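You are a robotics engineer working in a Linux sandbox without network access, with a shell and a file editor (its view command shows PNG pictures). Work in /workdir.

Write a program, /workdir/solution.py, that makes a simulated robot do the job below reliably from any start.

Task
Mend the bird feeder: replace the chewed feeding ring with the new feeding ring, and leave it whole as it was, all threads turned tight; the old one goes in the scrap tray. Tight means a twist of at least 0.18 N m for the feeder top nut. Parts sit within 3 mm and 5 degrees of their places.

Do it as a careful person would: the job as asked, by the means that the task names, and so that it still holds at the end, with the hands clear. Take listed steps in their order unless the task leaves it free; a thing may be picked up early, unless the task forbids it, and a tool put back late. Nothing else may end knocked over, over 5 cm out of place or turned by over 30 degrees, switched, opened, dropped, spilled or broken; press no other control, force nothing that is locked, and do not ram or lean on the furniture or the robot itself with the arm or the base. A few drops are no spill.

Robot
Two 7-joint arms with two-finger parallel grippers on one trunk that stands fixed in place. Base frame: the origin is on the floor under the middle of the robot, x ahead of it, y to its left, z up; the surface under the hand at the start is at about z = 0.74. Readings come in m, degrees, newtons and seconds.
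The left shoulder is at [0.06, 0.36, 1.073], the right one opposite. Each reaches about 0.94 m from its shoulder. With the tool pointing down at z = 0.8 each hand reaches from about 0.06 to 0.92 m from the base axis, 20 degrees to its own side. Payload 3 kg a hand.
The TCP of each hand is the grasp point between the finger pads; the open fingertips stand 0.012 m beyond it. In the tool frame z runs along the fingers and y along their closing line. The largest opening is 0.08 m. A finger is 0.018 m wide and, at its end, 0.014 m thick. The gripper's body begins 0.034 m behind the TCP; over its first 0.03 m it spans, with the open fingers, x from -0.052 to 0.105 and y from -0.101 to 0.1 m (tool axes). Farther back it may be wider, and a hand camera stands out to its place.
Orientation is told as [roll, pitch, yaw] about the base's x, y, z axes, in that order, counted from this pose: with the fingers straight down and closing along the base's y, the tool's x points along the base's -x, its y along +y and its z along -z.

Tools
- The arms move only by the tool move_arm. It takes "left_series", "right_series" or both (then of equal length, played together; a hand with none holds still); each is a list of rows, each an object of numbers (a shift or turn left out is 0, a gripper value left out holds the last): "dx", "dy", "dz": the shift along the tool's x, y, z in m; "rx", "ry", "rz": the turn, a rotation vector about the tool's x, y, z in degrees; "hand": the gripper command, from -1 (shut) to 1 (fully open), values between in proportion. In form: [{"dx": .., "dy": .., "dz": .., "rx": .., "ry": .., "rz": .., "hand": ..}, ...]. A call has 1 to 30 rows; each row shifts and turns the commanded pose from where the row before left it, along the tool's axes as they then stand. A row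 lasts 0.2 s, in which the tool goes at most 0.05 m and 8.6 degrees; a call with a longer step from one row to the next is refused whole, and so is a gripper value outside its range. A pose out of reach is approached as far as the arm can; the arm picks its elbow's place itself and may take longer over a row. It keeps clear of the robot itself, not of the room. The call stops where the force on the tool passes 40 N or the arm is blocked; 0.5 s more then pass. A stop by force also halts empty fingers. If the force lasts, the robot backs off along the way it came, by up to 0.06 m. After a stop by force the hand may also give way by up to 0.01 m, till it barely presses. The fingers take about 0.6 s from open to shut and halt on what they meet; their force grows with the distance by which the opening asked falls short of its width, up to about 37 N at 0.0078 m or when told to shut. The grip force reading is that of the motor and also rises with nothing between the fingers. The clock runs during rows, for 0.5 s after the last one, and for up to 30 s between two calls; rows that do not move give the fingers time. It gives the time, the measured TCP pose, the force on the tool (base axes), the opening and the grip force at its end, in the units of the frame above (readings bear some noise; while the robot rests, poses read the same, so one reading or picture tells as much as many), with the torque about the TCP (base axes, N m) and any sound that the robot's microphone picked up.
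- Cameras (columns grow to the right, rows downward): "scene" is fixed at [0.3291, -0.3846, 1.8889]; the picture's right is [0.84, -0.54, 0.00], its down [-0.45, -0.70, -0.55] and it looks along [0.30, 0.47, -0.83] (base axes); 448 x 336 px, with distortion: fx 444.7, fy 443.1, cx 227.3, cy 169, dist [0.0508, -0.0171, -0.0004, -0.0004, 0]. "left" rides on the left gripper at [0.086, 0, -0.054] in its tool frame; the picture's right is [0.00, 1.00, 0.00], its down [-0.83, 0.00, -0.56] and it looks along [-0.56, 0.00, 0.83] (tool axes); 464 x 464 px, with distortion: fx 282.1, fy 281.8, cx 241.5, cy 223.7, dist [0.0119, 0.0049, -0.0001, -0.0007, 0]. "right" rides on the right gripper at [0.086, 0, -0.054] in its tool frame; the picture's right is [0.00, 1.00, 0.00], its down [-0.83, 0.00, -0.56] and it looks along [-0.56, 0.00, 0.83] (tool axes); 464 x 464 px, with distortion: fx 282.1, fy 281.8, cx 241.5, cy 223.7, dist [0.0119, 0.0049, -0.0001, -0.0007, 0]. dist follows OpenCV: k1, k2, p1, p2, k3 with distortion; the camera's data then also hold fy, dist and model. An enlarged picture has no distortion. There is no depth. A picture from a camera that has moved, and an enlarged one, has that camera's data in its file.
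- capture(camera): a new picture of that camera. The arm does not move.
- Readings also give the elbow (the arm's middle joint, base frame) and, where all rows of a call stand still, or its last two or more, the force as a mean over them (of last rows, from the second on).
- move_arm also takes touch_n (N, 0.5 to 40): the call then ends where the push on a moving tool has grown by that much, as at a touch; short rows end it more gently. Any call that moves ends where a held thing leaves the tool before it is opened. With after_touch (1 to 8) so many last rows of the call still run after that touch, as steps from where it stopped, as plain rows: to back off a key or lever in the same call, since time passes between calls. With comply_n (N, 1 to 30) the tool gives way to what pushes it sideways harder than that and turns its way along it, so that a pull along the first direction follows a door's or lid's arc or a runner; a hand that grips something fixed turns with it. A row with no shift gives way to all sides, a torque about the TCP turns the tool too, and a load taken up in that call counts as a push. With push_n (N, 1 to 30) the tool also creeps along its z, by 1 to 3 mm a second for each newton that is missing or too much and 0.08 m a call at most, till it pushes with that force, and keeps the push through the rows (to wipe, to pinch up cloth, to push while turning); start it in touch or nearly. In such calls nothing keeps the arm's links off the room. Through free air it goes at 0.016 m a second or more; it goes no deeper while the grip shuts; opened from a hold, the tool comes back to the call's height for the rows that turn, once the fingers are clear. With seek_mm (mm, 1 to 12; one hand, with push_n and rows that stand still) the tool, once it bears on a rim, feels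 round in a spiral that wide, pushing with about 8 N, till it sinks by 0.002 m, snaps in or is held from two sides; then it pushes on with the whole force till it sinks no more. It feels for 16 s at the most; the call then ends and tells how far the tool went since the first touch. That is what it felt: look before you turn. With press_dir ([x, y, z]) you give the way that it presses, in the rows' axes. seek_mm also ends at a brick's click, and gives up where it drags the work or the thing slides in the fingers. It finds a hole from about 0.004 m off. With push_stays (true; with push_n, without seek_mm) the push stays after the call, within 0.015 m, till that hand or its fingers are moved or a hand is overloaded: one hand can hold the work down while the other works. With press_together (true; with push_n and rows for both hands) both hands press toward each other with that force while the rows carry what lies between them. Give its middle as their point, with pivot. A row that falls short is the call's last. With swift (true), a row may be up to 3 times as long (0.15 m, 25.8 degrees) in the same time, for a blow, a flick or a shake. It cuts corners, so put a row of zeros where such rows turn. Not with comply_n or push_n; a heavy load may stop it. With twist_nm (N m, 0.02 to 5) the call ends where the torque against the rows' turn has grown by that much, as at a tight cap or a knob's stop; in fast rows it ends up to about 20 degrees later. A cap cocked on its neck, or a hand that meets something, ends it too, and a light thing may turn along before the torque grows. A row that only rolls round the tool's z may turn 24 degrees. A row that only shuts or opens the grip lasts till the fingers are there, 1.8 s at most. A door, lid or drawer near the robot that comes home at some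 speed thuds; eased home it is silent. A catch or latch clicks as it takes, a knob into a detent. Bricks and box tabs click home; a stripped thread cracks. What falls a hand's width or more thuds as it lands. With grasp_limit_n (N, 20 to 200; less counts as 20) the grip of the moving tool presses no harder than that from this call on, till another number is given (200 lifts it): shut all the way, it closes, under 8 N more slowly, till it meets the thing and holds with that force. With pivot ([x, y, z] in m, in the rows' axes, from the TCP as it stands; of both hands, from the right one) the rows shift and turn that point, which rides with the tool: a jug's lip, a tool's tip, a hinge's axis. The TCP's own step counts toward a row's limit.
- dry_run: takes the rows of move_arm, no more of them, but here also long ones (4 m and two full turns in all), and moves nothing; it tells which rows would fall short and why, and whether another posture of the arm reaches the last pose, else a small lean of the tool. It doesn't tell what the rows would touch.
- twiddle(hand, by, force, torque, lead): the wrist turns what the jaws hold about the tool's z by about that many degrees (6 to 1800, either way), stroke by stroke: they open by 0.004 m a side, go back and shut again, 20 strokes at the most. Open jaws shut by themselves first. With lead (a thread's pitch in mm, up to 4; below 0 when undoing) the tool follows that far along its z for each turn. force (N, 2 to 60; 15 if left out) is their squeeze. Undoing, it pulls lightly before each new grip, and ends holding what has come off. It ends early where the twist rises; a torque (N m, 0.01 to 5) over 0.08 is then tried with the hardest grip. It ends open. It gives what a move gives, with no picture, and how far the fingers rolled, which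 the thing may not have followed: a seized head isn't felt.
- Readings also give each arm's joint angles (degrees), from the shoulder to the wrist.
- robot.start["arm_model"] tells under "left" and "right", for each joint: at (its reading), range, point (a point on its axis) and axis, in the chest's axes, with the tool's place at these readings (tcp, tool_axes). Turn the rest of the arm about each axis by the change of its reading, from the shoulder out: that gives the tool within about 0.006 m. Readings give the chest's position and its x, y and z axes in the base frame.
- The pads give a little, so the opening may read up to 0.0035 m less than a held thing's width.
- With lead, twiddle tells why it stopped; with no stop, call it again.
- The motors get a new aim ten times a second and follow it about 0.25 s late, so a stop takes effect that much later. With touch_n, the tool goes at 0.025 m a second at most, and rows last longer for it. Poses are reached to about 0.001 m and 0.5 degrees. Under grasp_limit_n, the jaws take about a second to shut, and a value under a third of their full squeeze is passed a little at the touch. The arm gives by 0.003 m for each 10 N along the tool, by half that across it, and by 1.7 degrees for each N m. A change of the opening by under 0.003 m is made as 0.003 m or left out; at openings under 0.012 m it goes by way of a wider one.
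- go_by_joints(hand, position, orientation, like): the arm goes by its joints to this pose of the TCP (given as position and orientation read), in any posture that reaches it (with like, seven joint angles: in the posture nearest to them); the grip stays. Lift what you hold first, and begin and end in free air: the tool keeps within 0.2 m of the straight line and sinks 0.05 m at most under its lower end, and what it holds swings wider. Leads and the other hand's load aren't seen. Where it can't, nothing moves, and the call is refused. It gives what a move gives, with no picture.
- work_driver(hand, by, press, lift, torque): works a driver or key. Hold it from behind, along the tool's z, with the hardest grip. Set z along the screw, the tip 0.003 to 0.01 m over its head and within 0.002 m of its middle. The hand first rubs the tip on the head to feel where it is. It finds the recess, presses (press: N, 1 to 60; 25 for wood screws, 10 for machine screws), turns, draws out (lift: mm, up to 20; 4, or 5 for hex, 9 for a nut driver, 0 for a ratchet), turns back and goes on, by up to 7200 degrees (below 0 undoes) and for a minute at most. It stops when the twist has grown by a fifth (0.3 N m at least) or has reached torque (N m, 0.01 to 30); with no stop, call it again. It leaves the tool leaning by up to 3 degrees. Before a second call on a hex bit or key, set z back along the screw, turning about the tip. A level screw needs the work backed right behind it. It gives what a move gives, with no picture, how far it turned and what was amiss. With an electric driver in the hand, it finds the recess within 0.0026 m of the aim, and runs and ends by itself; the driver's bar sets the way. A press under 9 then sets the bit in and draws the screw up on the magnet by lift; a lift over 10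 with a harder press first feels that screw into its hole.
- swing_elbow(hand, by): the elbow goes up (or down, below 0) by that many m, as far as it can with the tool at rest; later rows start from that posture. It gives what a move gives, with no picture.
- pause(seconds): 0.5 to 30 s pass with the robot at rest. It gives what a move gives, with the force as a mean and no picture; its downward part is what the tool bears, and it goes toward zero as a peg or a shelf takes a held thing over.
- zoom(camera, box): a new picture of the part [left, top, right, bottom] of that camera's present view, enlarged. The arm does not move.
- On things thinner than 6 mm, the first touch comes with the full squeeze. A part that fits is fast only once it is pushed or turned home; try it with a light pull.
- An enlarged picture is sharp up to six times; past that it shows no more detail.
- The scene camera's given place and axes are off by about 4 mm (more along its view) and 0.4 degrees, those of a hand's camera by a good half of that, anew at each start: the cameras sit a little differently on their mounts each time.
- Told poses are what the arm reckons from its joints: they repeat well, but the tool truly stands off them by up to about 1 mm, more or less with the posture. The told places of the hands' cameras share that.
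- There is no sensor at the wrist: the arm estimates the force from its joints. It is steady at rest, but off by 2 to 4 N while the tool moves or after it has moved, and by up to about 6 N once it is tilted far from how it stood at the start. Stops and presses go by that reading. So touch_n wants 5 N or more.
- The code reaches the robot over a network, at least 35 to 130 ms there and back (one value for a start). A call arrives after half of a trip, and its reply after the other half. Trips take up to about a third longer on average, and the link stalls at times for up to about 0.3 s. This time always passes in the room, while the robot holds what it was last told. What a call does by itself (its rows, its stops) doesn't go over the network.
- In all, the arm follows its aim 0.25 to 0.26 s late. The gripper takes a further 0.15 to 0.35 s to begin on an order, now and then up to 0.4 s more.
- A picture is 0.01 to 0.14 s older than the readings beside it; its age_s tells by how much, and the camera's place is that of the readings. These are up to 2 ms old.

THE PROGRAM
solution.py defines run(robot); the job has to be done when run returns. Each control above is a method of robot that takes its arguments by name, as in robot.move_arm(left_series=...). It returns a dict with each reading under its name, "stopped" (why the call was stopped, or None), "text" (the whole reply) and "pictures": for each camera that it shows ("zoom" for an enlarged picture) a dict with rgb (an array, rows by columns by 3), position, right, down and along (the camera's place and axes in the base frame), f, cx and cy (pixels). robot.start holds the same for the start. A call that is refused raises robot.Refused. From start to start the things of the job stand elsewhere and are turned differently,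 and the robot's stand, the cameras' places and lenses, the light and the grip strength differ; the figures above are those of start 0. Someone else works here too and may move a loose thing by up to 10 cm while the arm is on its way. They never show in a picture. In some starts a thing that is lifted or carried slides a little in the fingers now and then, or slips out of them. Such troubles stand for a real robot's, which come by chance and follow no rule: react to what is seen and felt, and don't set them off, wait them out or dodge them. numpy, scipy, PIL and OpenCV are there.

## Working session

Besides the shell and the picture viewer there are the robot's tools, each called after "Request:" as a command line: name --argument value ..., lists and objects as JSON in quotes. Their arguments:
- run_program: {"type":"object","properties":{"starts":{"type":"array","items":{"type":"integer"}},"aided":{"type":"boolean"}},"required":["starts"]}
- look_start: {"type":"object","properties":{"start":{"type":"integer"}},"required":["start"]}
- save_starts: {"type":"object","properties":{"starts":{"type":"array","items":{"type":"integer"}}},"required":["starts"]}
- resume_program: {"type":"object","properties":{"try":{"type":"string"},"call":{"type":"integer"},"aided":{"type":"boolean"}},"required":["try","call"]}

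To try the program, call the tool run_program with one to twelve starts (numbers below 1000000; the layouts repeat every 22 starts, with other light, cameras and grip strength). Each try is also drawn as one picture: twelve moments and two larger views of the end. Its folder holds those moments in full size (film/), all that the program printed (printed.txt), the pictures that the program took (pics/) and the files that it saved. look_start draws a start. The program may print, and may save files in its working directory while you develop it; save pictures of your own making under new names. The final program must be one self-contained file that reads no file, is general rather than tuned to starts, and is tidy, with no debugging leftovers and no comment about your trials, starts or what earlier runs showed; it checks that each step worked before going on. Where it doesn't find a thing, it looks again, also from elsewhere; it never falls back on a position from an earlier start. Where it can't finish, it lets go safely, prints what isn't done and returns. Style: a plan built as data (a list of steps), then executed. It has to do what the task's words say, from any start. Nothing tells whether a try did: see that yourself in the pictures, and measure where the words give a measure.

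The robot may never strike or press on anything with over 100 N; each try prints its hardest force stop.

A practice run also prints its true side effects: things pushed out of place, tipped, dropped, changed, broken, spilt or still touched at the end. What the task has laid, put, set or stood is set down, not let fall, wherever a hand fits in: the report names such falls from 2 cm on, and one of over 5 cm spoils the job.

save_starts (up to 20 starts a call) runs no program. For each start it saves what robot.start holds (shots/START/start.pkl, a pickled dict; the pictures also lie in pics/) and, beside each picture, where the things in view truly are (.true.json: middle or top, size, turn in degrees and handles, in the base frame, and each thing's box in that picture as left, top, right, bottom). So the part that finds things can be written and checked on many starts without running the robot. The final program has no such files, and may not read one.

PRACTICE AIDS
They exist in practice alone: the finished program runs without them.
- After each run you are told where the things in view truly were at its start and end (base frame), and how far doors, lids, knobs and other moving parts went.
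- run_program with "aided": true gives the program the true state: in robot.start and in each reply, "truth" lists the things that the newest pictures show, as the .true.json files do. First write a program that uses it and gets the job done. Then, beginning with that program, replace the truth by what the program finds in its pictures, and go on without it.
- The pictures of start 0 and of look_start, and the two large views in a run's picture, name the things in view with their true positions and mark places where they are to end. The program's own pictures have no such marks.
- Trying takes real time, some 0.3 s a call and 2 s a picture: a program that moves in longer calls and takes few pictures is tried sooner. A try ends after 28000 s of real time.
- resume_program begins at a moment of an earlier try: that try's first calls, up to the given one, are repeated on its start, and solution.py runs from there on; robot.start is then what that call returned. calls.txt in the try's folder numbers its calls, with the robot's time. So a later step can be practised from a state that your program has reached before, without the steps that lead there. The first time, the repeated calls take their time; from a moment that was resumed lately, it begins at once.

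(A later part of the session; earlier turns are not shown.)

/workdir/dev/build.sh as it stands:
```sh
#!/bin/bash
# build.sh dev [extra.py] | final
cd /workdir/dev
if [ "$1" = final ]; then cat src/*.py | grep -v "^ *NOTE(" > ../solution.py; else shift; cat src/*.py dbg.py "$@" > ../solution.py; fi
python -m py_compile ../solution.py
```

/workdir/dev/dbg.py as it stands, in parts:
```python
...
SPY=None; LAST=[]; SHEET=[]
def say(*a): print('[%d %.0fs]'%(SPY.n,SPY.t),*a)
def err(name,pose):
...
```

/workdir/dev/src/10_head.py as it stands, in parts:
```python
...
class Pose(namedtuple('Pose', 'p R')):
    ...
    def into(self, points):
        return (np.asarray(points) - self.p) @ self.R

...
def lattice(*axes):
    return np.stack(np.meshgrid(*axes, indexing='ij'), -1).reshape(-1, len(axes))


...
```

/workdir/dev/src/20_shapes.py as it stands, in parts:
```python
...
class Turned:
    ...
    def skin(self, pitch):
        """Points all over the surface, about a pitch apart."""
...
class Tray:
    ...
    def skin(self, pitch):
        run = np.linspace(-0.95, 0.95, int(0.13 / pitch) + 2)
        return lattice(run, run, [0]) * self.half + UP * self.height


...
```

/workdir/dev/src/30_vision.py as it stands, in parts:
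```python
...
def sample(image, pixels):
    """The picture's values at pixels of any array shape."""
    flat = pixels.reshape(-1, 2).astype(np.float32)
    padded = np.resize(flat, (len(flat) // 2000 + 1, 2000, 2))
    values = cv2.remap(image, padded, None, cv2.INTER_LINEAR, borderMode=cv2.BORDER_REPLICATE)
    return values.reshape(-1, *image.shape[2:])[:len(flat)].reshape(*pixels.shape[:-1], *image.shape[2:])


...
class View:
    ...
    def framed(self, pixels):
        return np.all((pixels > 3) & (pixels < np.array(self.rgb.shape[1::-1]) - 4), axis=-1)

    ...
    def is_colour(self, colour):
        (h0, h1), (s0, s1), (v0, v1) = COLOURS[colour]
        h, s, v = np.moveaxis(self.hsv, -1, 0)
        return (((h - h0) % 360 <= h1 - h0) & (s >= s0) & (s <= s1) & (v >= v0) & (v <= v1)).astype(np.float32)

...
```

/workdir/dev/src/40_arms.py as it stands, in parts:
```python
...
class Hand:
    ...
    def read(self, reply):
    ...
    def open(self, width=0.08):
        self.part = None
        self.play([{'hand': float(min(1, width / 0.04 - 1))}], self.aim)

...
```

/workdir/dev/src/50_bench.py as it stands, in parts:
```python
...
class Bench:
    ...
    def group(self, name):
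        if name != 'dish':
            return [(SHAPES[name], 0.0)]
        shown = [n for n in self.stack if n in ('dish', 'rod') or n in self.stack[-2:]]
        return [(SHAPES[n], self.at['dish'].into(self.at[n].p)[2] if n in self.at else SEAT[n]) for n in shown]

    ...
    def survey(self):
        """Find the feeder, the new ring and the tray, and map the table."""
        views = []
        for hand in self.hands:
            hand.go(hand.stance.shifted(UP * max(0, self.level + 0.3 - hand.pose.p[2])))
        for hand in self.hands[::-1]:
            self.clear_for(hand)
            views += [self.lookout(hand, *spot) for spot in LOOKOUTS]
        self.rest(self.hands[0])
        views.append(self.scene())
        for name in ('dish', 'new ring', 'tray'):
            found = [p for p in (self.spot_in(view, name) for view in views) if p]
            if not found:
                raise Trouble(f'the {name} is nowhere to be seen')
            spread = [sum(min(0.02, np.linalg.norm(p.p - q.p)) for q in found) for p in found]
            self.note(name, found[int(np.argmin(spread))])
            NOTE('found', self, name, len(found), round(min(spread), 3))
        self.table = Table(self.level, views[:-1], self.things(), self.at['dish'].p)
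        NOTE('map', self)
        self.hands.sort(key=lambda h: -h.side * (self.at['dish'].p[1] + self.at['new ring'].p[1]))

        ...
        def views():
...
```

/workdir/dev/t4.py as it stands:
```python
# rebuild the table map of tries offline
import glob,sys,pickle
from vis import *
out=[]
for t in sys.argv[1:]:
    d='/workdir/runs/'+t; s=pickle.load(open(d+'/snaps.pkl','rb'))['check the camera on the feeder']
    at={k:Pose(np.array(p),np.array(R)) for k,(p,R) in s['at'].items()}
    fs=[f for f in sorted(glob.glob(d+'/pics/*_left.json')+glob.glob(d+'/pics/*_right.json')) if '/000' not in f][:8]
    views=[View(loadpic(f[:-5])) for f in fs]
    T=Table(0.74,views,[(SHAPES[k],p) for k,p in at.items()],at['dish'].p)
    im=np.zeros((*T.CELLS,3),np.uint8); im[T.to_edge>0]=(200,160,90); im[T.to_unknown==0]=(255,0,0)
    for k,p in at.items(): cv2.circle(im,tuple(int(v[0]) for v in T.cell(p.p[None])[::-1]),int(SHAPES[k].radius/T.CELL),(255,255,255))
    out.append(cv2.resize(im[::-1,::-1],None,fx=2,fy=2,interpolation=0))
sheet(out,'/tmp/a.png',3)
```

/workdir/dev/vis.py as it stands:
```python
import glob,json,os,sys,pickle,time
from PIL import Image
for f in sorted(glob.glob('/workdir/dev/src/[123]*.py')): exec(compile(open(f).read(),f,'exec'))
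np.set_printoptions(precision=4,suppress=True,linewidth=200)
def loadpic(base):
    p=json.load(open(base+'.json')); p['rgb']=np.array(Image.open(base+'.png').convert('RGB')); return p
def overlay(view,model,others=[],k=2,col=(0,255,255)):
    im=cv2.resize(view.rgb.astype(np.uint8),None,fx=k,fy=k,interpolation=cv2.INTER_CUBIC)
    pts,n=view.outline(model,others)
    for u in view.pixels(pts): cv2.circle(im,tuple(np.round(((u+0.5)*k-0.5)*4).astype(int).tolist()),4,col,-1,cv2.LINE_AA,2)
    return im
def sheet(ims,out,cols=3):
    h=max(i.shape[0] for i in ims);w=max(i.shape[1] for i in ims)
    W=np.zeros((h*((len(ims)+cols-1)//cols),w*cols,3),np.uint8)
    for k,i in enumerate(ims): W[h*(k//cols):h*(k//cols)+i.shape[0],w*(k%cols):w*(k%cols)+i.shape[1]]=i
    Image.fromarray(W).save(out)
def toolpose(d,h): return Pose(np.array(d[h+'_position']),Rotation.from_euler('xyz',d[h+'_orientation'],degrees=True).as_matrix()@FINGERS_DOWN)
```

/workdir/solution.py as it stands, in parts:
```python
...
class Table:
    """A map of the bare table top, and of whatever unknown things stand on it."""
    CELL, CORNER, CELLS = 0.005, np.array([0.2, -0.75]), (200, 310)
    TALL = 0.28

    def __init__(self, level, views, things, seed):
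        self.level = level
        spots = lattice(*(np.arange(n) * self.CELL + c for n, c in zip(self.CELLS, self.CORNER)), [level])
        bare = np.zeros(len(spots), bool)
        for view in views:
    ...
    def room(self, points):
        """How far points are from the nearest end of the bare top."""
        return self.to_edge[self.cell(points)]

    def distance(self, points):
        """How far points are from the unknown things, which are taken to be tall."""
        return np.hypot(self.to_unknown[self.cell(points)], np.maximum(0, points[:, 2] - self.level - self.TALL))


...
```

View /tmp/a.png

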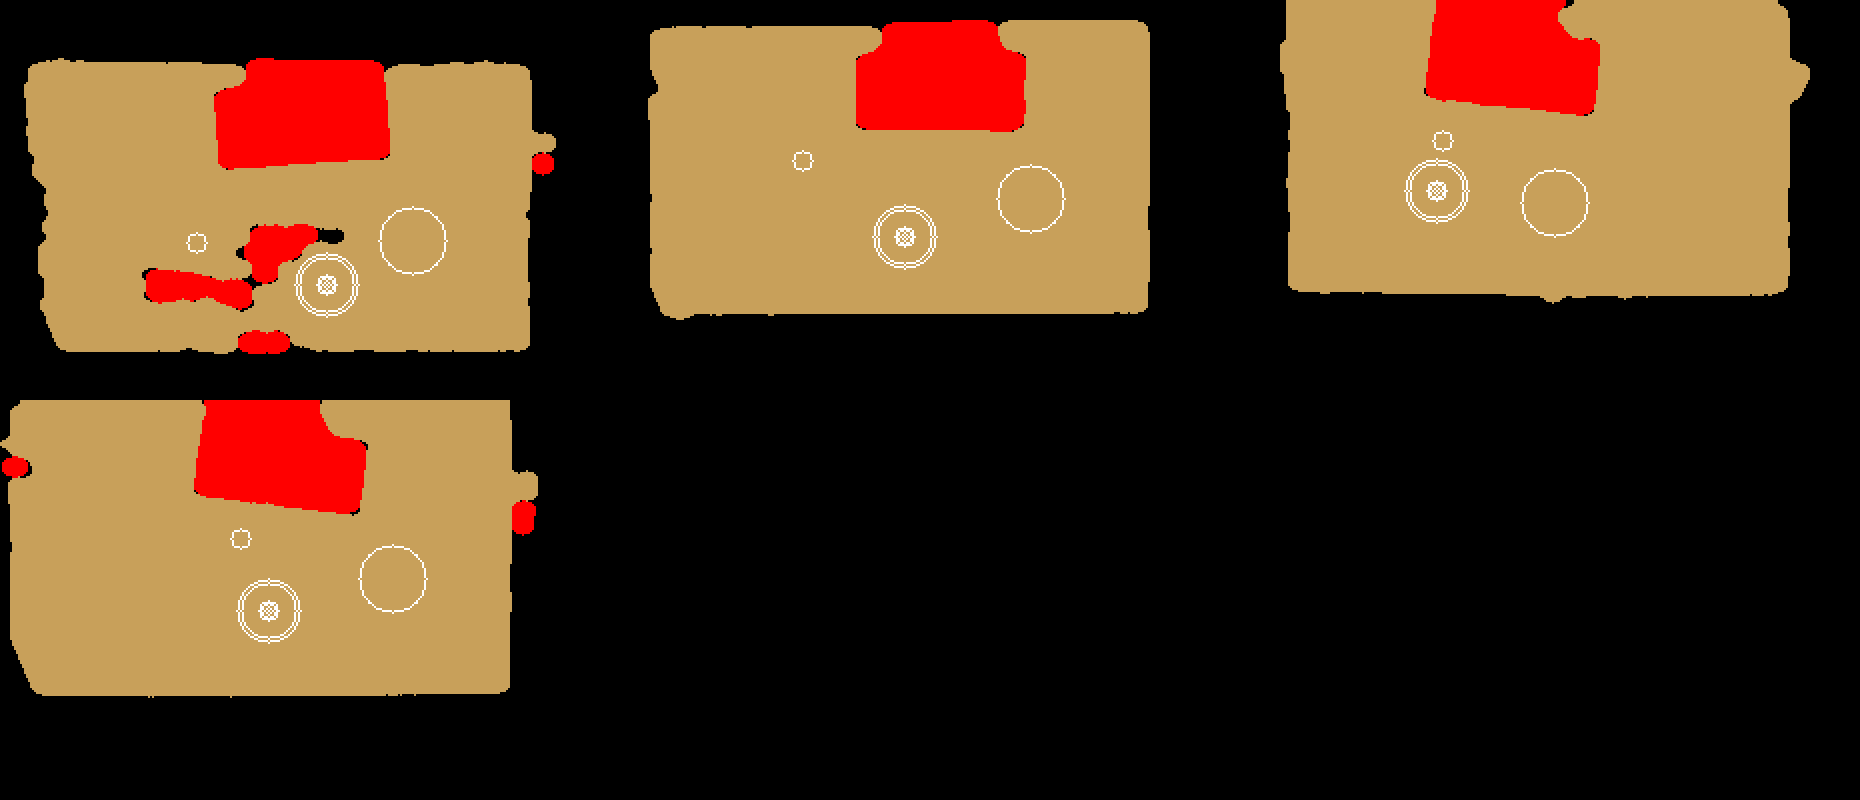

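```bash
cd /workdir/dev; cat > src/35_table.py <<'EOF'
def sift(mask, how, size):
    return cv2.morphologyEx(mask.astype(np.uint8), how, cv2.getStructuringElement(cv2.MORPH_ELLIPSE, (size, size)))


def patches(mask, least):
    """The connected patches of a mask that have at least so many cells."""
    count, labels, stats, _ = cv2.connectedComponentsWithStats(mask, connectivity=4)
    return [(labels == k).astype(np.uint8) for k in range(1, count) if stats[k, cv2.CC_STAT_AREA] >= least]


def hull(mask):
    return cv2.fillConvexPoly(np.zeros_like(mask), cv2.convexHull(cv2.findNonZero(mask)), 1)


class Table:
    """A map of the bare table top, and of whatever unknown things stand on it."""
    CELL, CORNER, CELLS = 0.005, np.array([0.2, -0.75]), (200, 310)
    TALL = 0.28

    def __init__(self, level, views, things):
        self.level = level
        spots = lattice(*(np.arange(n) * self.CELL + c for n, c in zip(self.CELLS, self.CORNER)), [level])
        # Floor and wall can pass for pale wood, so only full colour counts for the table's extent.
        top = hull(max(patches(self.wood(spots, views, things, 0.6), 1), key=np.sum))
        bare = self.wood(spots, views, things, 0.0) & top
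        unknown = np.zeros_like(top)
        for patch in patches(sift(top > bare, cv2.MORPH_OPEN, 11), 1):
            unknown |= hull(patch)
        self.to_edge = cv2.distanceTransform(np.uint8(bare > unknown), cv2.DIST_L2, 5) * self.CELL
        self.to_unknown = np.minimum(cv2.distanceTransform(1 - unknown, cv2.DIST_L2, 5), 200) * self.CELL
        self.spots = spots.reshape(*self.CELLS, 3)[::4, ::4].reshape(-1, 3)

    def wood(self, spots, views, things, fullness):
        """The cells that lie under a known thing or show as wood, in a large patch, in one of the views."""
        found = np.zeros(len(spots), bool)
        for view in views:
            mask, saturation = view.is_colour('wood') > 0, view.hsv[..., 1]
            mask &= saturation > fullness * np.percentile(np.append(saturation[mask], 0), 75)
            mask = sum(patches(sift(mask, cv2.MORPH_OPEN, 5), 0.04 * mask.size), np.zeros(mask.shape, np.float32))
            for shape, pose in things:
                outline = np.clip(view.pixels(pose.out(shape.skin(0.01))), -2000, 2000).astype(np.int32)
                cv2.fillConvexPoly(mask, cv2.convexHull(outline), 0)
            pixels = view.pixels(spots)
            found |= view.framed(pixels) & (view.camera.into(spots)[:, 2] > 0.05) & (sample(mask, pixels) > 0.5)
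        for shape, pose in things:
            found |= np.linalg.norm((spots - pose.p)[:, :2], axis=1) < shape.radius + 0.015
        return sift(sift(found.reshape(self.CELLS), cv2.MORPH_CLOSE, 7), cv2.MORPH_OPEN, 21)

    def cell(self, points):
        return tuple(np.clip(np.round((points[:, :2] - self.CORNER) / self.CELL), 0, np.array(self.CELLS) - 1)
                     .astype(int).T)

    def room(self, points):
        """How far points are from the nearest end of the bare top."""
        return self.to_edge[self.cell(points)]

    def distance(self, points):
        """How far points are from the unknown things, which are taken to be tall."""
        return np.hypot(self.to_unknown[self.cell(points)], np.maximum(0, points[:, 2] - self.level - self.TALL))

EOF
sed -i "s/self.things(), self.at\['dish'\].p)/self.things())/" src/50_bench.py; sed -i "s/,at\['dish'\].p)/)/" t4.py; python t4.py 019_start6 019_start3 018_start0 018_start18; ./build.sh dev
```

```text
(no output)
```

View /tmp/a.png

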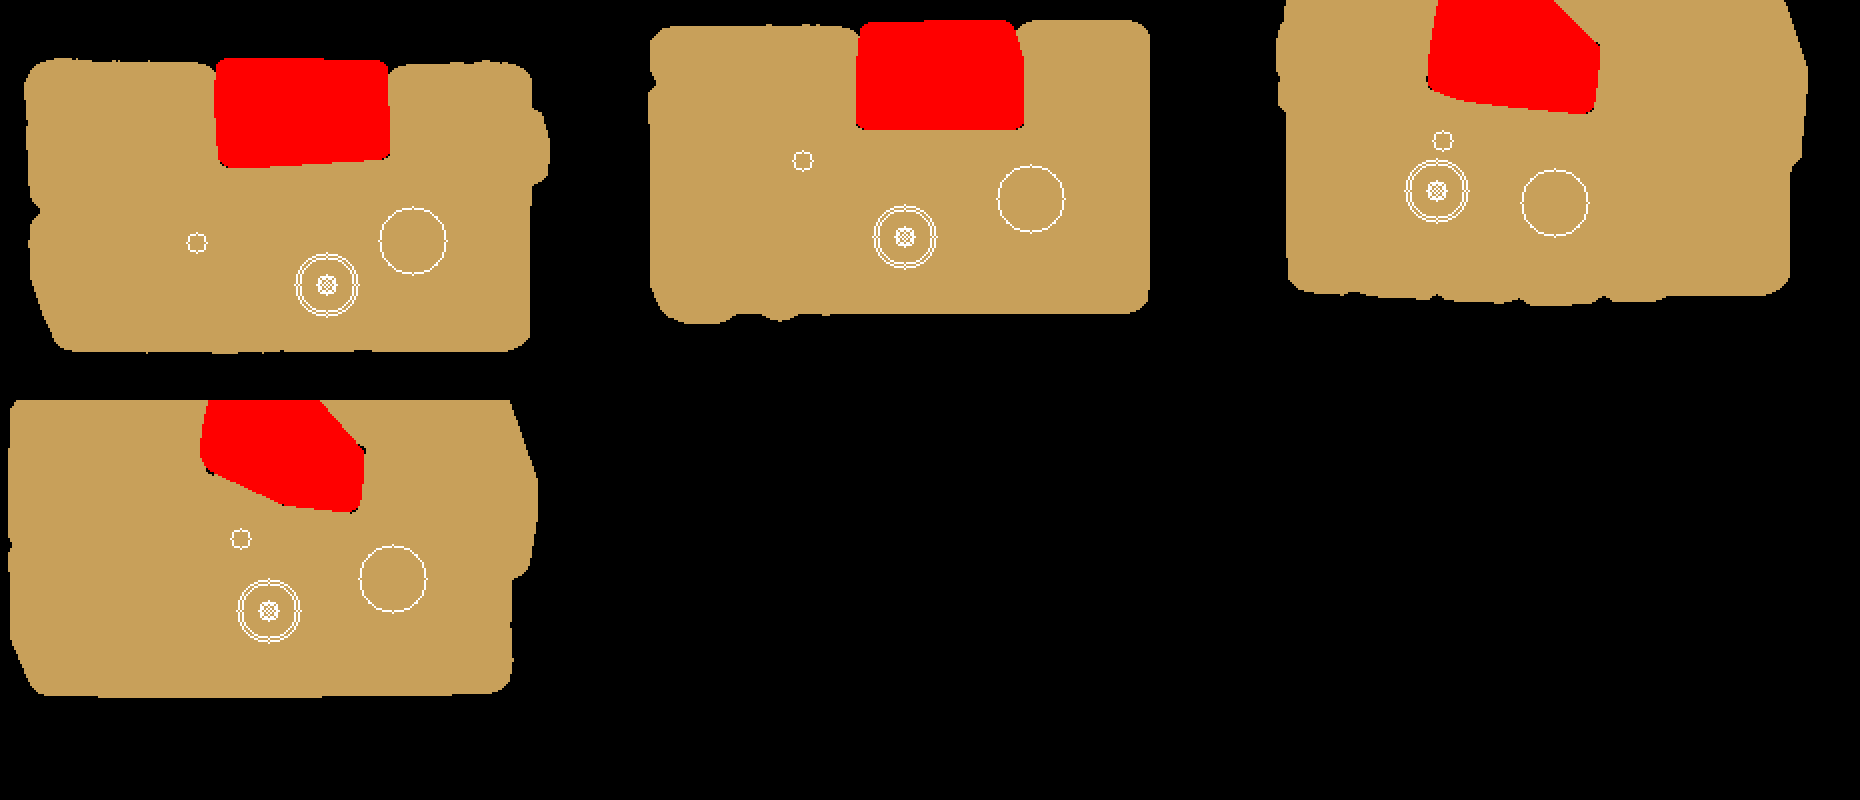

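```bash
cd /workdir/dev; sed -i "s/self.wood(spots, views, things, 0.0)/self.wood(spots, views, things, 0.35)/" src/35_table.py; python - <<'EOF'
p='/workdir/dev/dbg.py'; s=open(p).read()
s=s.replace("def say(*a): print('[%d %.0fs]'%(SPY.n,SPY.t),*a)","""_print=print; LOG=open('log.txt','w',buffering=1)
def say(*a): _print('[%d %.0fs]'%(SPY.n,SPY.t),*a,file=LOG)
def print(*a): say(*a); _print('[%d]'%SPY.n,*a)""")
open(p,'w').write(s)
EOF
./build.sh dev
```

```text
(no output)
```

Request:
run_program --starts '[0,1,2,7,8,10,11,12]' --aided true

```text
start 0: the program ran to its end; ended at 607 s after 357 calls; force stops 0; side effects: none; picture: runs/021_start0/film.png
truly, at the start (base frame, m): bird feeder dish middle [0.716, 0.303, 0.821], turned -157.0 degrees; new feeding ring middle [0.847, 0.286, 0.758], turned -97.0 degrees; seed tube middle [0.716, 0.303, 0.816], turned -157.0 degrees; feeder roof middle [0.716, 0.303, 0.868], turned -157.0 degrees; feeder top nut middle [0.716, 0.303, 0.902], turned -157.0 degrees; chewed feeding ring middle [0.716, 0.303, 0.766], turned -157.0 degrees; feeder scrap top [0.691, 0.009, 0.744], turned 15.0 degrees; scrap tray middle [0.691, 0.009, 0.755], turned 15.0 degrees
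truly, at the end (base frame, m): bird feeder dish middle [0.716, 0.304, 0.821], turned -157.0 degrees; new feeding ring middle [0.717, 0.304, 0.766], turned -67.0 degrees; seed tube middle [0.717, 0.305, 0.816], turned -158.0 degrees; feeder roof middle [0.716, 0.304, 0.868], turned -158.0 degrees; feeder top nut middle [0.716, 0.304, 0.902], turned -130.0 degrees; chewed feeding ring middle [0.689, 0.011, 0.762], turned 119.0 degrees; feeder scrap top [0.691, 0.009, 0.744], turned 15.0 degrees
[357] The feeder is mended and the chewed ring is in the scrap tray.

start 1: the program ran to its end; ended at 644 s after 372 calls; force stops 0; side effects: none; picture: runs/021_start1/film.png
truly, at the start (base frame, m): bird feeder dish middle [0.718, 0.135, 0.821], turned -45.0 degrees; new feeding ring middle [0.607, 0.166, 0.758], turned -62.0 degrees; seed tube middle [0.718, 0.135, 0.816], turned -45.0 degrees; feeder roof middle [0.718, 0.135, 0.868], turned -45.0 degrees; feeder top nut middle [0.718, 0.135, 0.902], turned -45.0 degrees; chewed feeding ring middle [0.718, 0.135, 0.766], turned -45.0 degrees; feeder scrap top [0.7, -0.23, 0.744], turned -90.0 degrees; scrap tray middle [0.7, -0.23, 0.755], turned -90.0 degrees
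truly, at the end (base frame, m): bird feeder dish middle [0.72, 0.138, 0.821], turned -47.0 degrees; new feeding ring middle [0.72, 0.137, 0.766], turned -95.0 degrees; seed tube middle [0.72, 0.138, 0.816], turned -46.0 degrees; feeder roof middle [0.72, 0.138, 0.868], turned -46.0 degrees; feeder top nut middle [0.72, 0.138, 0.902], turned 20.0 degrees; chewed feeding ring middle [0.687, -0.229, 0.762], turned -64.0 degrees; feeder scrap top [0.7, -0.23, 0.744], turned -90.0 degrees
[301] Trouble: the nut binds before it is down.
[372] The feeder is mended and the chewed ring is in the scrap tray.

start 2: the program ran to its end; ended at 607 s after 345 calls; force stops 0; side effects: none; picture: runs/021_start2/film.png
truly, at the start (base frame, m): bird feeder dish middle [0.579, 0.235, 0.821], turned -134.0 degrees; new feeding ring middle [0.594, 0.347, 0.758], turned -106.0 degrees; seed tube middle [0.579, 0.235, 0.816], turned -134.0 degrees; feeder roof middle [0.579, 0.235, 0.868], turned -134.0 degrees; feeder top nut middle [0.579, 0.235, 0.902], turned -134.0 degrees; chewed feeding ring middle [0.579, 0.235, 0.766], turned -134.0 degrees; feeder scrap top [0.65, -0.08, 0.744], turned -90.0 degrees; scrap tray middle [0.65, -0.08, 0.755], turned -90.0 degrees
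truly, at the end (base frame, m): bird feeder dish middle [0.574, 0.237, 0.821], turned -133.0 degrees; new feeding ring middle [0.574, 0.237, 0.766], turned -76.0 degrees; seed tube middle [0.574, 0.237, 0.816], turned -132.0 degrees; feeder roof middle [0.574, 0.238, 0.868], turned -135.0 degrees; feeder top nut middle [0.574, 0.237, 0.902], turned 59.0 degrees; chewed feeding ring middle [0.652, -0.08, 0.762], turned -143.0 degrees; feeder scrap top [0.65, -0.08, 0.744], turned -90.0 degrees; rack end middle [0.454, -0.8, 0.8], turned -90.0 degrees; rack end middle [0.506, -0.8, 0.8], turned -90.0 degrees
[345] The feeder is mended and the chewed ring is in the scrap tray.

start 7: the program ran to its end; ended at 600 s after 343 calls; force stops 0; side effects: none; picture: runs/021_start7/film.png
truly, at the start (base frame, m): bird feeder dish middle [0.642, 0.253, 0.821], turned -71.0 degrees; new feeding ring middle [0.579, 0.42, 0.758], turned -74.0 degrees; seed tube middle [0.642, 0.253, 0.816], turned -71.0 degrees; feeder roof middle [0.643, 0.253, 0.868], turned -71.0 degrees; feeder top nut middle [0.642, 0.253, 0.902], turned -71.0 degrees; chewed feeding ring middle [0.642, 0.253, 0.766], turned -71.0 degrees; feeder scrap top [0.75, -0.13, 0.744], turned -90.0 degrees; scrap tray middle [0.75, -0.13, 0.755], turned -90.0 degrees
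truly, at the end (base frame, m): bird feeder dish middle [0.64, 0.252, 0.821], turned -71.0 degrees; new feeding ring middle [0.64, 0.253, 0.766], turned -63.0 degrees; seed tube middle [0.64, 0.253, 0.816], turned -81.0 degrees; feeder roof middle [0.641, 0.252, 0.868], turned -71.0 degrees; feeder top nut middle [0.64, 0.252, 0.902], turned 155.0 degrees; chewed feeding ring middle [0.749, -0.128, 0.762], turned -69.0 degrees; feeder scrap top [0.75, -0.13, 0.744], turned -90.0 degrees
[343] The feeder is mended and the chewed ring is in the scrap tray.

start 8: the program ran to its end; ended at 611 s after 357 calls; force stops 1, the hardest at 40 N; side effects: none; picture: runs/021_start8/film.png
truly, at the start (base frame, m): bird feeder dish middle [0.682, 0.072, 0.821], turned -121.0 degrees; new feeding ring middle [0.73, 0.269, 0.758], turned -106.0 degrees; seed tube middle [0.682, 0.072, 0.816], turned -121.0 degrees; feeder roof middle [0.682, 0.072, 0.868], turned -121.0 degrees; feeder top nut middle [0.682, 0.072, 0.902], turned -121.0 degrees; chewed feeding ring middle [0.682, 0.072, 0.766], turned -121.0 degrees; feeder scrap top [0.7, -0.18, 0.744], turned -90.0 degrees; scrap tray middle [0.7, -0.18, 0.755], turned -90.0 degrees
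truly, at the end (base frame, m): bird feeder dish middle [0.679, 0.071, 0.821], turned -122.0 degrees; new feeding ring middle [0.679, 0.07, 0.766], turned -104.0 degrees; seed tube middle [0.678, 0.07, 0.816], turned -118.0 degrees; feeder roof middle [0.679, 0.071, 0.868], turned -122.0 degrees; feeder top nut middle [0.679, 0.071, 0.902], turned -49.0 degrees; chewed feeding ring middle [0.701, -0.179, 0.762], turned -120.0 degrees; feeder scrap top [0.7, -0.18, 0.744], turned -90.0 degrees
[255] Trouble: the roof does not come away.
[267] Trouble: the left arm was stopped: stopped in row 7 (left hand): the force on the tool passed its limit at 40 N (the readings are from after the stop); the commanded pose is now the measured one.
[357] The feeder is mended and the chewed ring is in the scrap tray.

start 10: the program ran to its end; ended at 537 s after 314 calls; force stops 0; side effects: feeder ring old is still touched; picture: runs/021_start10/film.png
truly, at the start (base frame, m): bird feeder dish middle [0.663, 0.045, 0.821], turned -137.0 degrees; new feeding ring middle [0.721, 0.284, 0.758], turned -94.0 degrees; seed tube middle [0.663, 0.045, 0.816], turned -137.0 degrees; feeder roof middle [0.663, 0.045, 0.868], turned -137.0 degrees; feeder top nut middle [0.663, 0.045, 0.902], turned -137.0 degrees; chewed feeding ring middle [0.663, 0.045, 0.766], turned -137.0 degrees; feeder scrap top [0.7, -0.28, 0.744], turned -90.0 degrees; scrap tray middle [0.7, -0.28, 0.755], turned -90.0 degrees
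truly, at the end (base frame, m): bird feeder dish middle [0.665, 0.045, 0.821], turned -137.0 degrees; new feeding ring middle [0.721, 0.284, 0.758], turned -94.0 degrees; seed tube middle [0.581, -0.15, 0.78], turned -157.0 degrees; feeder roof middle [0.541, 0.211, 0.762], turned -135.0 degrees; chewed feeding ring middle [0.494, -0.228, 0.795], turned -107.0 degrees; feeder scrap top [0.7, -0.28, 0.744], turned -90.0 degrees; scrap tray middle [0.7, -0.28, 0.755], turned -90.0 degrees
[182] Trouble: the old ring is not in the tray.
[227] Trouble: the old ring is not in the tray.
[261] Trouble: the old ring is not in the tray.
[295] Trouble: the old ring is not in the tray.
[314] The right hand could not be drawn back: the old ring could not be set down.
[314] Not done: put the chewed ring in the scrap tray; put the new ring on; put the tube on; put the collar on; put the roof on; screw the nut on tight; check the feeder.

start 11: the program ran to its end; ended at 644 s after 378 calls; force stops 0; side effects: none; picture: runs/021_start11/film.png
truly, at the start (base frame, m): bird feeder dish middle [0.594, 0.129, 0.821], turned -106.0 degrees; new feeding ring middle [0.691, 0.298, 0.758], turned -91.0 degrees; seed tube middle [0.594, 0.129, 0.816], turned -106.0 degrees; feeder roof middle [0.594, 0.129, 0.868], turned -106.0 degrees; feeder top nut middle [0.594, 0.129, 0.902], turned -106.0 degrees; chewed feeding ring middle [0.594, 0.129, 0.766], turned -106.0 degrees; feeder scrap top [0.7, -0.23, 0.744], turned -90.0 degrees; scrap tray middle [0.7, -0.23, 0.755], turned -90.0 degrees; bird feeder leaflet middle [0.867, 0.183, 0.873], turned -98.0 degrees
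truly, at the end (base frame, m): bird feeder dish middle [0.593, 0.125, 0.821], turned -106.0 degrees; new feeding ring middle [0.593, 0.125, 0.766], turned -91.0 degrees; seed tube middle [0.593, 0.125, 0.816], turned -106.0 degrees; feeder roof middle [0.592, 0.125, 0.868], turned -106.0 degrees; feeder top nut middle [0.593, 0.125, 0.902], turned -89.0 degrees; chewed feeding ring middle [0.7, -0.228, 0.762], turned -127.0 degrees; feeder scrap top [0.7, -0.23, 0.744], turned -90.0 degrees
[378] The feeder is mended and the chewed ring is in the scrap tray.

start 12: the program ran to its end; ended at 501 s after 283 calls; force stops 0; side effects: none; picture: runs/021_start12/film.png
truly, at the start (base frame, m): bird feeder dish middle [0.723, -0.044, 0.821], turned -114.0 degrees; new feeding ring middle [0.774, 0.275, 0.758], turned -87.0 degrees; seed tube middle [0.723, -0.044, 0.816], turned -114.0 degrees; feeder roof middle [0.723, -0.044, 0.868], turned -114.0 degrees; feeder top nut middle [0.723, -0.044, 0.902], turned -114.0 degrees; chewed feeding ring middle [0.723, -0.044, 0.766], turned -114.0 degrees; feeder scrap top [0.75, -0.28, 0.744], turned -90.0 degrees; scrap tray middle [0.75, -0.28, 0.755], turned -90.0 degrees
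truly, at the end (base frame, m): bird feeder dish middle [0.723, -0.047, 0.821], turned -112.0 degrees; new feeding ring middle [0.723, -0.047, 0.766], turned -83.0 degrees; seed tube middle [0.723, -0.048, 0.816], turned -112.0 degrees; tube collar middle [0.723, -0.047, 0.859], turned -113.0 degrees; feeder roof middle [0.56, -0.169, 0.762], turned -113.0 degrees; feeder top nut middle [0.56, -0.049, 0.752], turned -70.0 degrees; chewed feeding ring middle [0.749, -0.282, 0.762], turned -95.0 degrees; feeder scrap top [0.75, -0.28, 0.744], turned -90.0 degrees
[272] Trouble: the rod does not show.
[272] Trouble: the hand has no room to put the roof on.
[272] Trouble: the hand has no room to put the roof on.
[272] Trouble: the hand has no room to put the roof on.
[283] Not done: put the roof on; screw the nut on tight; check the feeder.
```

```bash
cd /workdir; cat > dev/lg.py <<'EOF'
import sys,re
t,a,b=sys.argv[1],int(sys.argv[2]),int(sys.argv[3]); w=int(sys.argv[4]) if len(sys.argv)>4 else 200
for l in open(f'/workdir/runs/{t}/log.txt'):
    m=re.match(r'\[(\d+) ',l)
    if m and a<=int(m.group(1))<=b: print(re.sub(r' +',' ',l.rstrip()).replace("; the commanded pose now lies on the row's line, as far along as the tool got",'').replace('stopped in row ','row').replace(' (left hand):','').replace(' (right hand):','')[:w])
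EOF
echo == 1; python dev/lg.py 021_start1 280 320; echo == 8; python dev/lg.py 021_start8 245 282
```

```text
== 1
[280 468s] held nut off [-0.6 0.5 0.7] tilt 0.3 0.57/0.80 err [0. 0.5 1.7] tilt 0 yaw 37.0
[281 468s] seen tip [0.7181 0.1361 0.9006] lean 0.0 0.84/1.00 err [0.1 1.1 1. ] tilt 0 yaw -45.0
[283 471s] mv l [0.7197 0.1363 0.9271] yaw -0 d [0.1 1.2 0.7] F [-0.4 0.9 0.7] T [-0.17 0.05 0.21] w 0.0267 {'touch_n': 9}
[286 476s] mv l [0.7188 0.1356 0.9121] yaw 0 d [-0.5 0.9 9.9] F [-0.3 1.7 1.5] T [-0.19 0.05 0.16] w 0.0264 {'touch_n': 7} row7 TOUCH
[286 476s] lowered nut [0.1 0. 0.4]
[287 480s] mv l [0.7177 0.1361 0.9112] yaw -230 d [-1.1 0.5 -0.1] F [-3.9 3.3 4.3] T [-0.4 0.4 0.16] w 0.0264 {'push_n': 5}
[290 486s] seen roof [0.7188 0.1356 0.847 ] lean 0.1 0.73/1.00 err [-0.2 0.5 1. ] tilt 0 yaw -45.0
[290 486s] seen nut [0.7184 0.1363 0.8976] lean 0.0 0.74/0.72 0.74/0.72 err [0.4 1.3 1.6] tilt 0 yaw 165.0
[290 486s] gap 6.59
[294 493s] mv l [0.7188 0.1357 0.9113] yaw 14 d [ 0.4 -0.6 0.9] F [0.2 0.9 0.2] T [-0.18 0.06 0.35] w 0.0251 {'push_n': 5, 'twist_nm': 0.3} row5 TWIST;
[295 499s] mv l [0.7183 0.1352 0.9104] yaw -126 d [-0.5 -0.5 -0.4] F [-7.3 3.4 13.7] T [-0.03 0.12 0.2 ] w 0.0251 {'push_n': 13, 'twist_nm': 0.25}
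[296 502s] mv l [0.7182 0.1356 0.9102] yaw -195 d [-0.6 -0.1 -0.4] F [-7.2 2.9 13. ] T [-0.2 0.29 0.3 ] w 0.0251 {'push_n': 13, 'twist_nm': 0.25}
[297 503s] mv l [0.7183 0.1356 0.9102] yaw -199 d [-0.5 -0.1 -0.4] F [-7.2 2.8 12.7] T [-0.16 0.29 0.42] w 0.0251 {'push_n': 13}
[298 504s] mv l [0.7183 0.1357 0.9101] yaw -203 d [-0.5 0. -0.4] F [-7.7 2.7 13.2] T [-0.09 0.28 0.37] w 0.0251 {'push_n': 13}
[298 504s] twists [0. 0.42 0.37]
[300 506s] seen roof [0.7189 0.1352 0.847 ] lean 0.1 0.86/0.82 err [-0.1 0.1 1. ] tilt 0 yaw -45.0
[300 506s] seen nut [0.7188 0.1356 0.8968] lean 0.1 0.73/0.95 0.72/0.94 0.72/0.96 err [-0.2 0.6 1.8] tilt 0 yaw -136.0
[300 506s] gap 5.74
[301 508s] mv l [0.7193 0.1354 0.9729] yaw -203 d [ 0.5 -0.3 -7.6] F [-0.7 0.9 -1.6] T [0.05 0.05 0.14] w 0.0422
[301 508s] Trouble: the nut binds before it is down.
[305 518s] seen dish [0.719 0.1351 0.741 ] lean 0.3 0.85/0.93 err [0.1 0.5 0.6] tilt 0 yaw -45.0
[307 519s] seen nut [0.7191 0.1365 0.8962] lean 0.3 0.67/0.94 err [0.1 1.4 1.2] tilt 0 yaw -136.0
[309 523s] mv l [0.719 0.1365 0.9103] yaw 0 d [ 0.1 0.3 -0. ] F [-0.1 1.1 0.6] T [-0.23 0.15 0.21] w 0.08 {'touch_n': 9}
[312 526s] seen roof [0.7188 0.1352 0.8471] lean 0.1 0.83/1.00 err [-0.3 0.1 1.1] tilt 0 yaw -45.0
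[312 526s] seen nut [0.7184 0.1357 0.8968] lean 0.1 0.80/0.70 0.80/0.72 err [-0.6 0.7 1.8] tilt 0 yaw -136.0
[312 526s] gap 5.70
[315 531s] mv l [0.7187 0.1357 0.9103] yaw 21 d [0.3 0. 0.7] F [0.6 1.5 0.9] T [-0.11 0.22 0.27] w 0.0264 {'push_n': 5, 'twist_nm': 0.3} row5 TWIST;
[316 537s] mv l [0.7182 0.135 0.9093] yaw -119 d [-0.5 -0.7 -0.5] F [-7.5 2.3 13.2] T [0.11 0.3 0.25] w 0.026 {'push_n': 13, 'twist_nm': 0.25}
[317 541s] mv l [0.7186 0.1355 0.909 ] yaw -195 d [-0.1 -0.2 -0.5] F [-5.4 2. 11. ] T [-0.02 0.18 0.18] w 0.0254 {'push_n': 13, 'twist_nm': 0.25}
[319 546s] mv l [0.7188 0.1359 0.9019] yaw 100 d [ 0.1 0.2 -7.6] F [-0.7 0.5 -0.9] T [-0.3 0.1 0.16] w 0.0425
== 8
[248 412s] seen collar [0.6803 0.0725 0.85 ] lean 0.3 0.95/1.00 err [-0.7 0.5 -0. ] tilt 0 yaw -123.0
[248 412s] seated collar [-0.1 0.9 -1. ] 0.0
[248 412s] STEP put the roof on cpu 25
[250 415s] seen roof [0.5411 0.2296 0.7404] lean 0.3 0.91/0.98 err [0.2 0.6 0.4] tilt 0 yaw -121.0
[252 418s] mv l [0.5405 0.2293 0.7768] yaw 0 d [-0.9 -0.4 0.7] F [ 0.2 -1.2 2.3] T [ 0.09 -0.04 0.37] w 0.08 {'touch_n': 9}
[254 421s] mv l [0.5404 0.2292 0.7773] yaw 0 d [ -1. -0.5 -10.8] F [ 0.9 -0.3 0.7] T [-0.03 0.02 0.08] w 0.0256 {'touch_n': 6} row1 TOUCH
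[255 422s] Trouble: the roof does not come away.
[257 426s] held roof off [ 0.8 -0.3 -0.6] tilt 0.1 0.82/0.95 err [-0.2 0.6 0.4] tilt 0 yaw -121.0
[258 426s] seen tip [0.6804 0.0718 0.9002] lean 0.0 0.80/1.00 err [0.4 0.8 0.6] tilt 0 yaw -121.0
[260 429s] mv l [0.6801 0.0719 0.9501] yaw 0 d [ 0.8 -0.4 -0.9] F [ 1.9 -0.3 0.9] T [0.09 0.11 0.24] w 0.0256 {'touch_n': 9}
[266 440s] mv l [0.6796 0.0718 0.8918] yaw 0 d [ 0.9 -0.2 -0.9] F [2.6 0.2 0.1] T [-0.05 0.3 0.36] w 0.0256 {'touch_n': 9}
[267 442s] mv l [0.6797 0.0721 0.8834] yaw 0 d [1. 0.1 7.4] F [ 2.6 -0.7 2.3] T [-0.04 0.22 0.1 ] w 0.0256 {'touch_n': 7} row7 the force on the tool passed its limit at 40 N (the readings are from aft
[267 442s] Trouble: the left arm was stopped: row7 the force on the tool passed its limit at 40 N (the readings are from after the stop); the commanded pose is now the measured one.
[269 444s] held roof off [ 1.5 -0.2 -0.7] tilt 0.0 0.82/0.95 err [0.5 0.1 0.5] tilt 0 yaw -121.0
[270 444s] seen tip [0.6806 0.0719 0.9002] lean 0.0 0.81/1.00 err [0.6 0.9 0.6] tilt 0 yaw -121.0
[272 447s] mv l [0.6795 0.0725 0.9508] yaw 0 d [-0.1 -0.2 0.2] F [ 2.8 -1.6 1.3] T [0.06 0.09 0.13] w 0.0256 {'touch_n': 9}
[274 451s] mv l [0.6792 0.0719 0.8927] yaw 0 d [ 0.2 -0.3 0.5] F [ 2.4 -1.5 -0.5] T [0.15 0.15 0.05] w 0.0256 {'touch_n': 9}
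[275 453s] mv l [0.6799 0.0718 0.8832] yaw 0 d [ 0.9 -0.4 8.5] F [0.5 0.2 3.4] T [-0.06 -0.13 0.26] w 0.0256 {'touch_n': 7} row7 TOUCH
[275 453s] lowered roof [ 0.8 -0.3 -1. ]
[279 458s] seen roof [0.6809 0.0717 0.8461] lean 0.3 0.87/1.00 err [-0. 0.7 0.1] tilt 0 yaw -121.0
[279 458s] seated roof [ 0.3 -0.1 -0.9] 0.0
[279 458s] STEP screw the nut on tight cpu 26
[281 461s] seen nut [0.5207 0.0697 0.7401] lean 0.6 0.64/1.00 err [-0.3 -0.2 0.1] tilt 0 yaw -23.0
```

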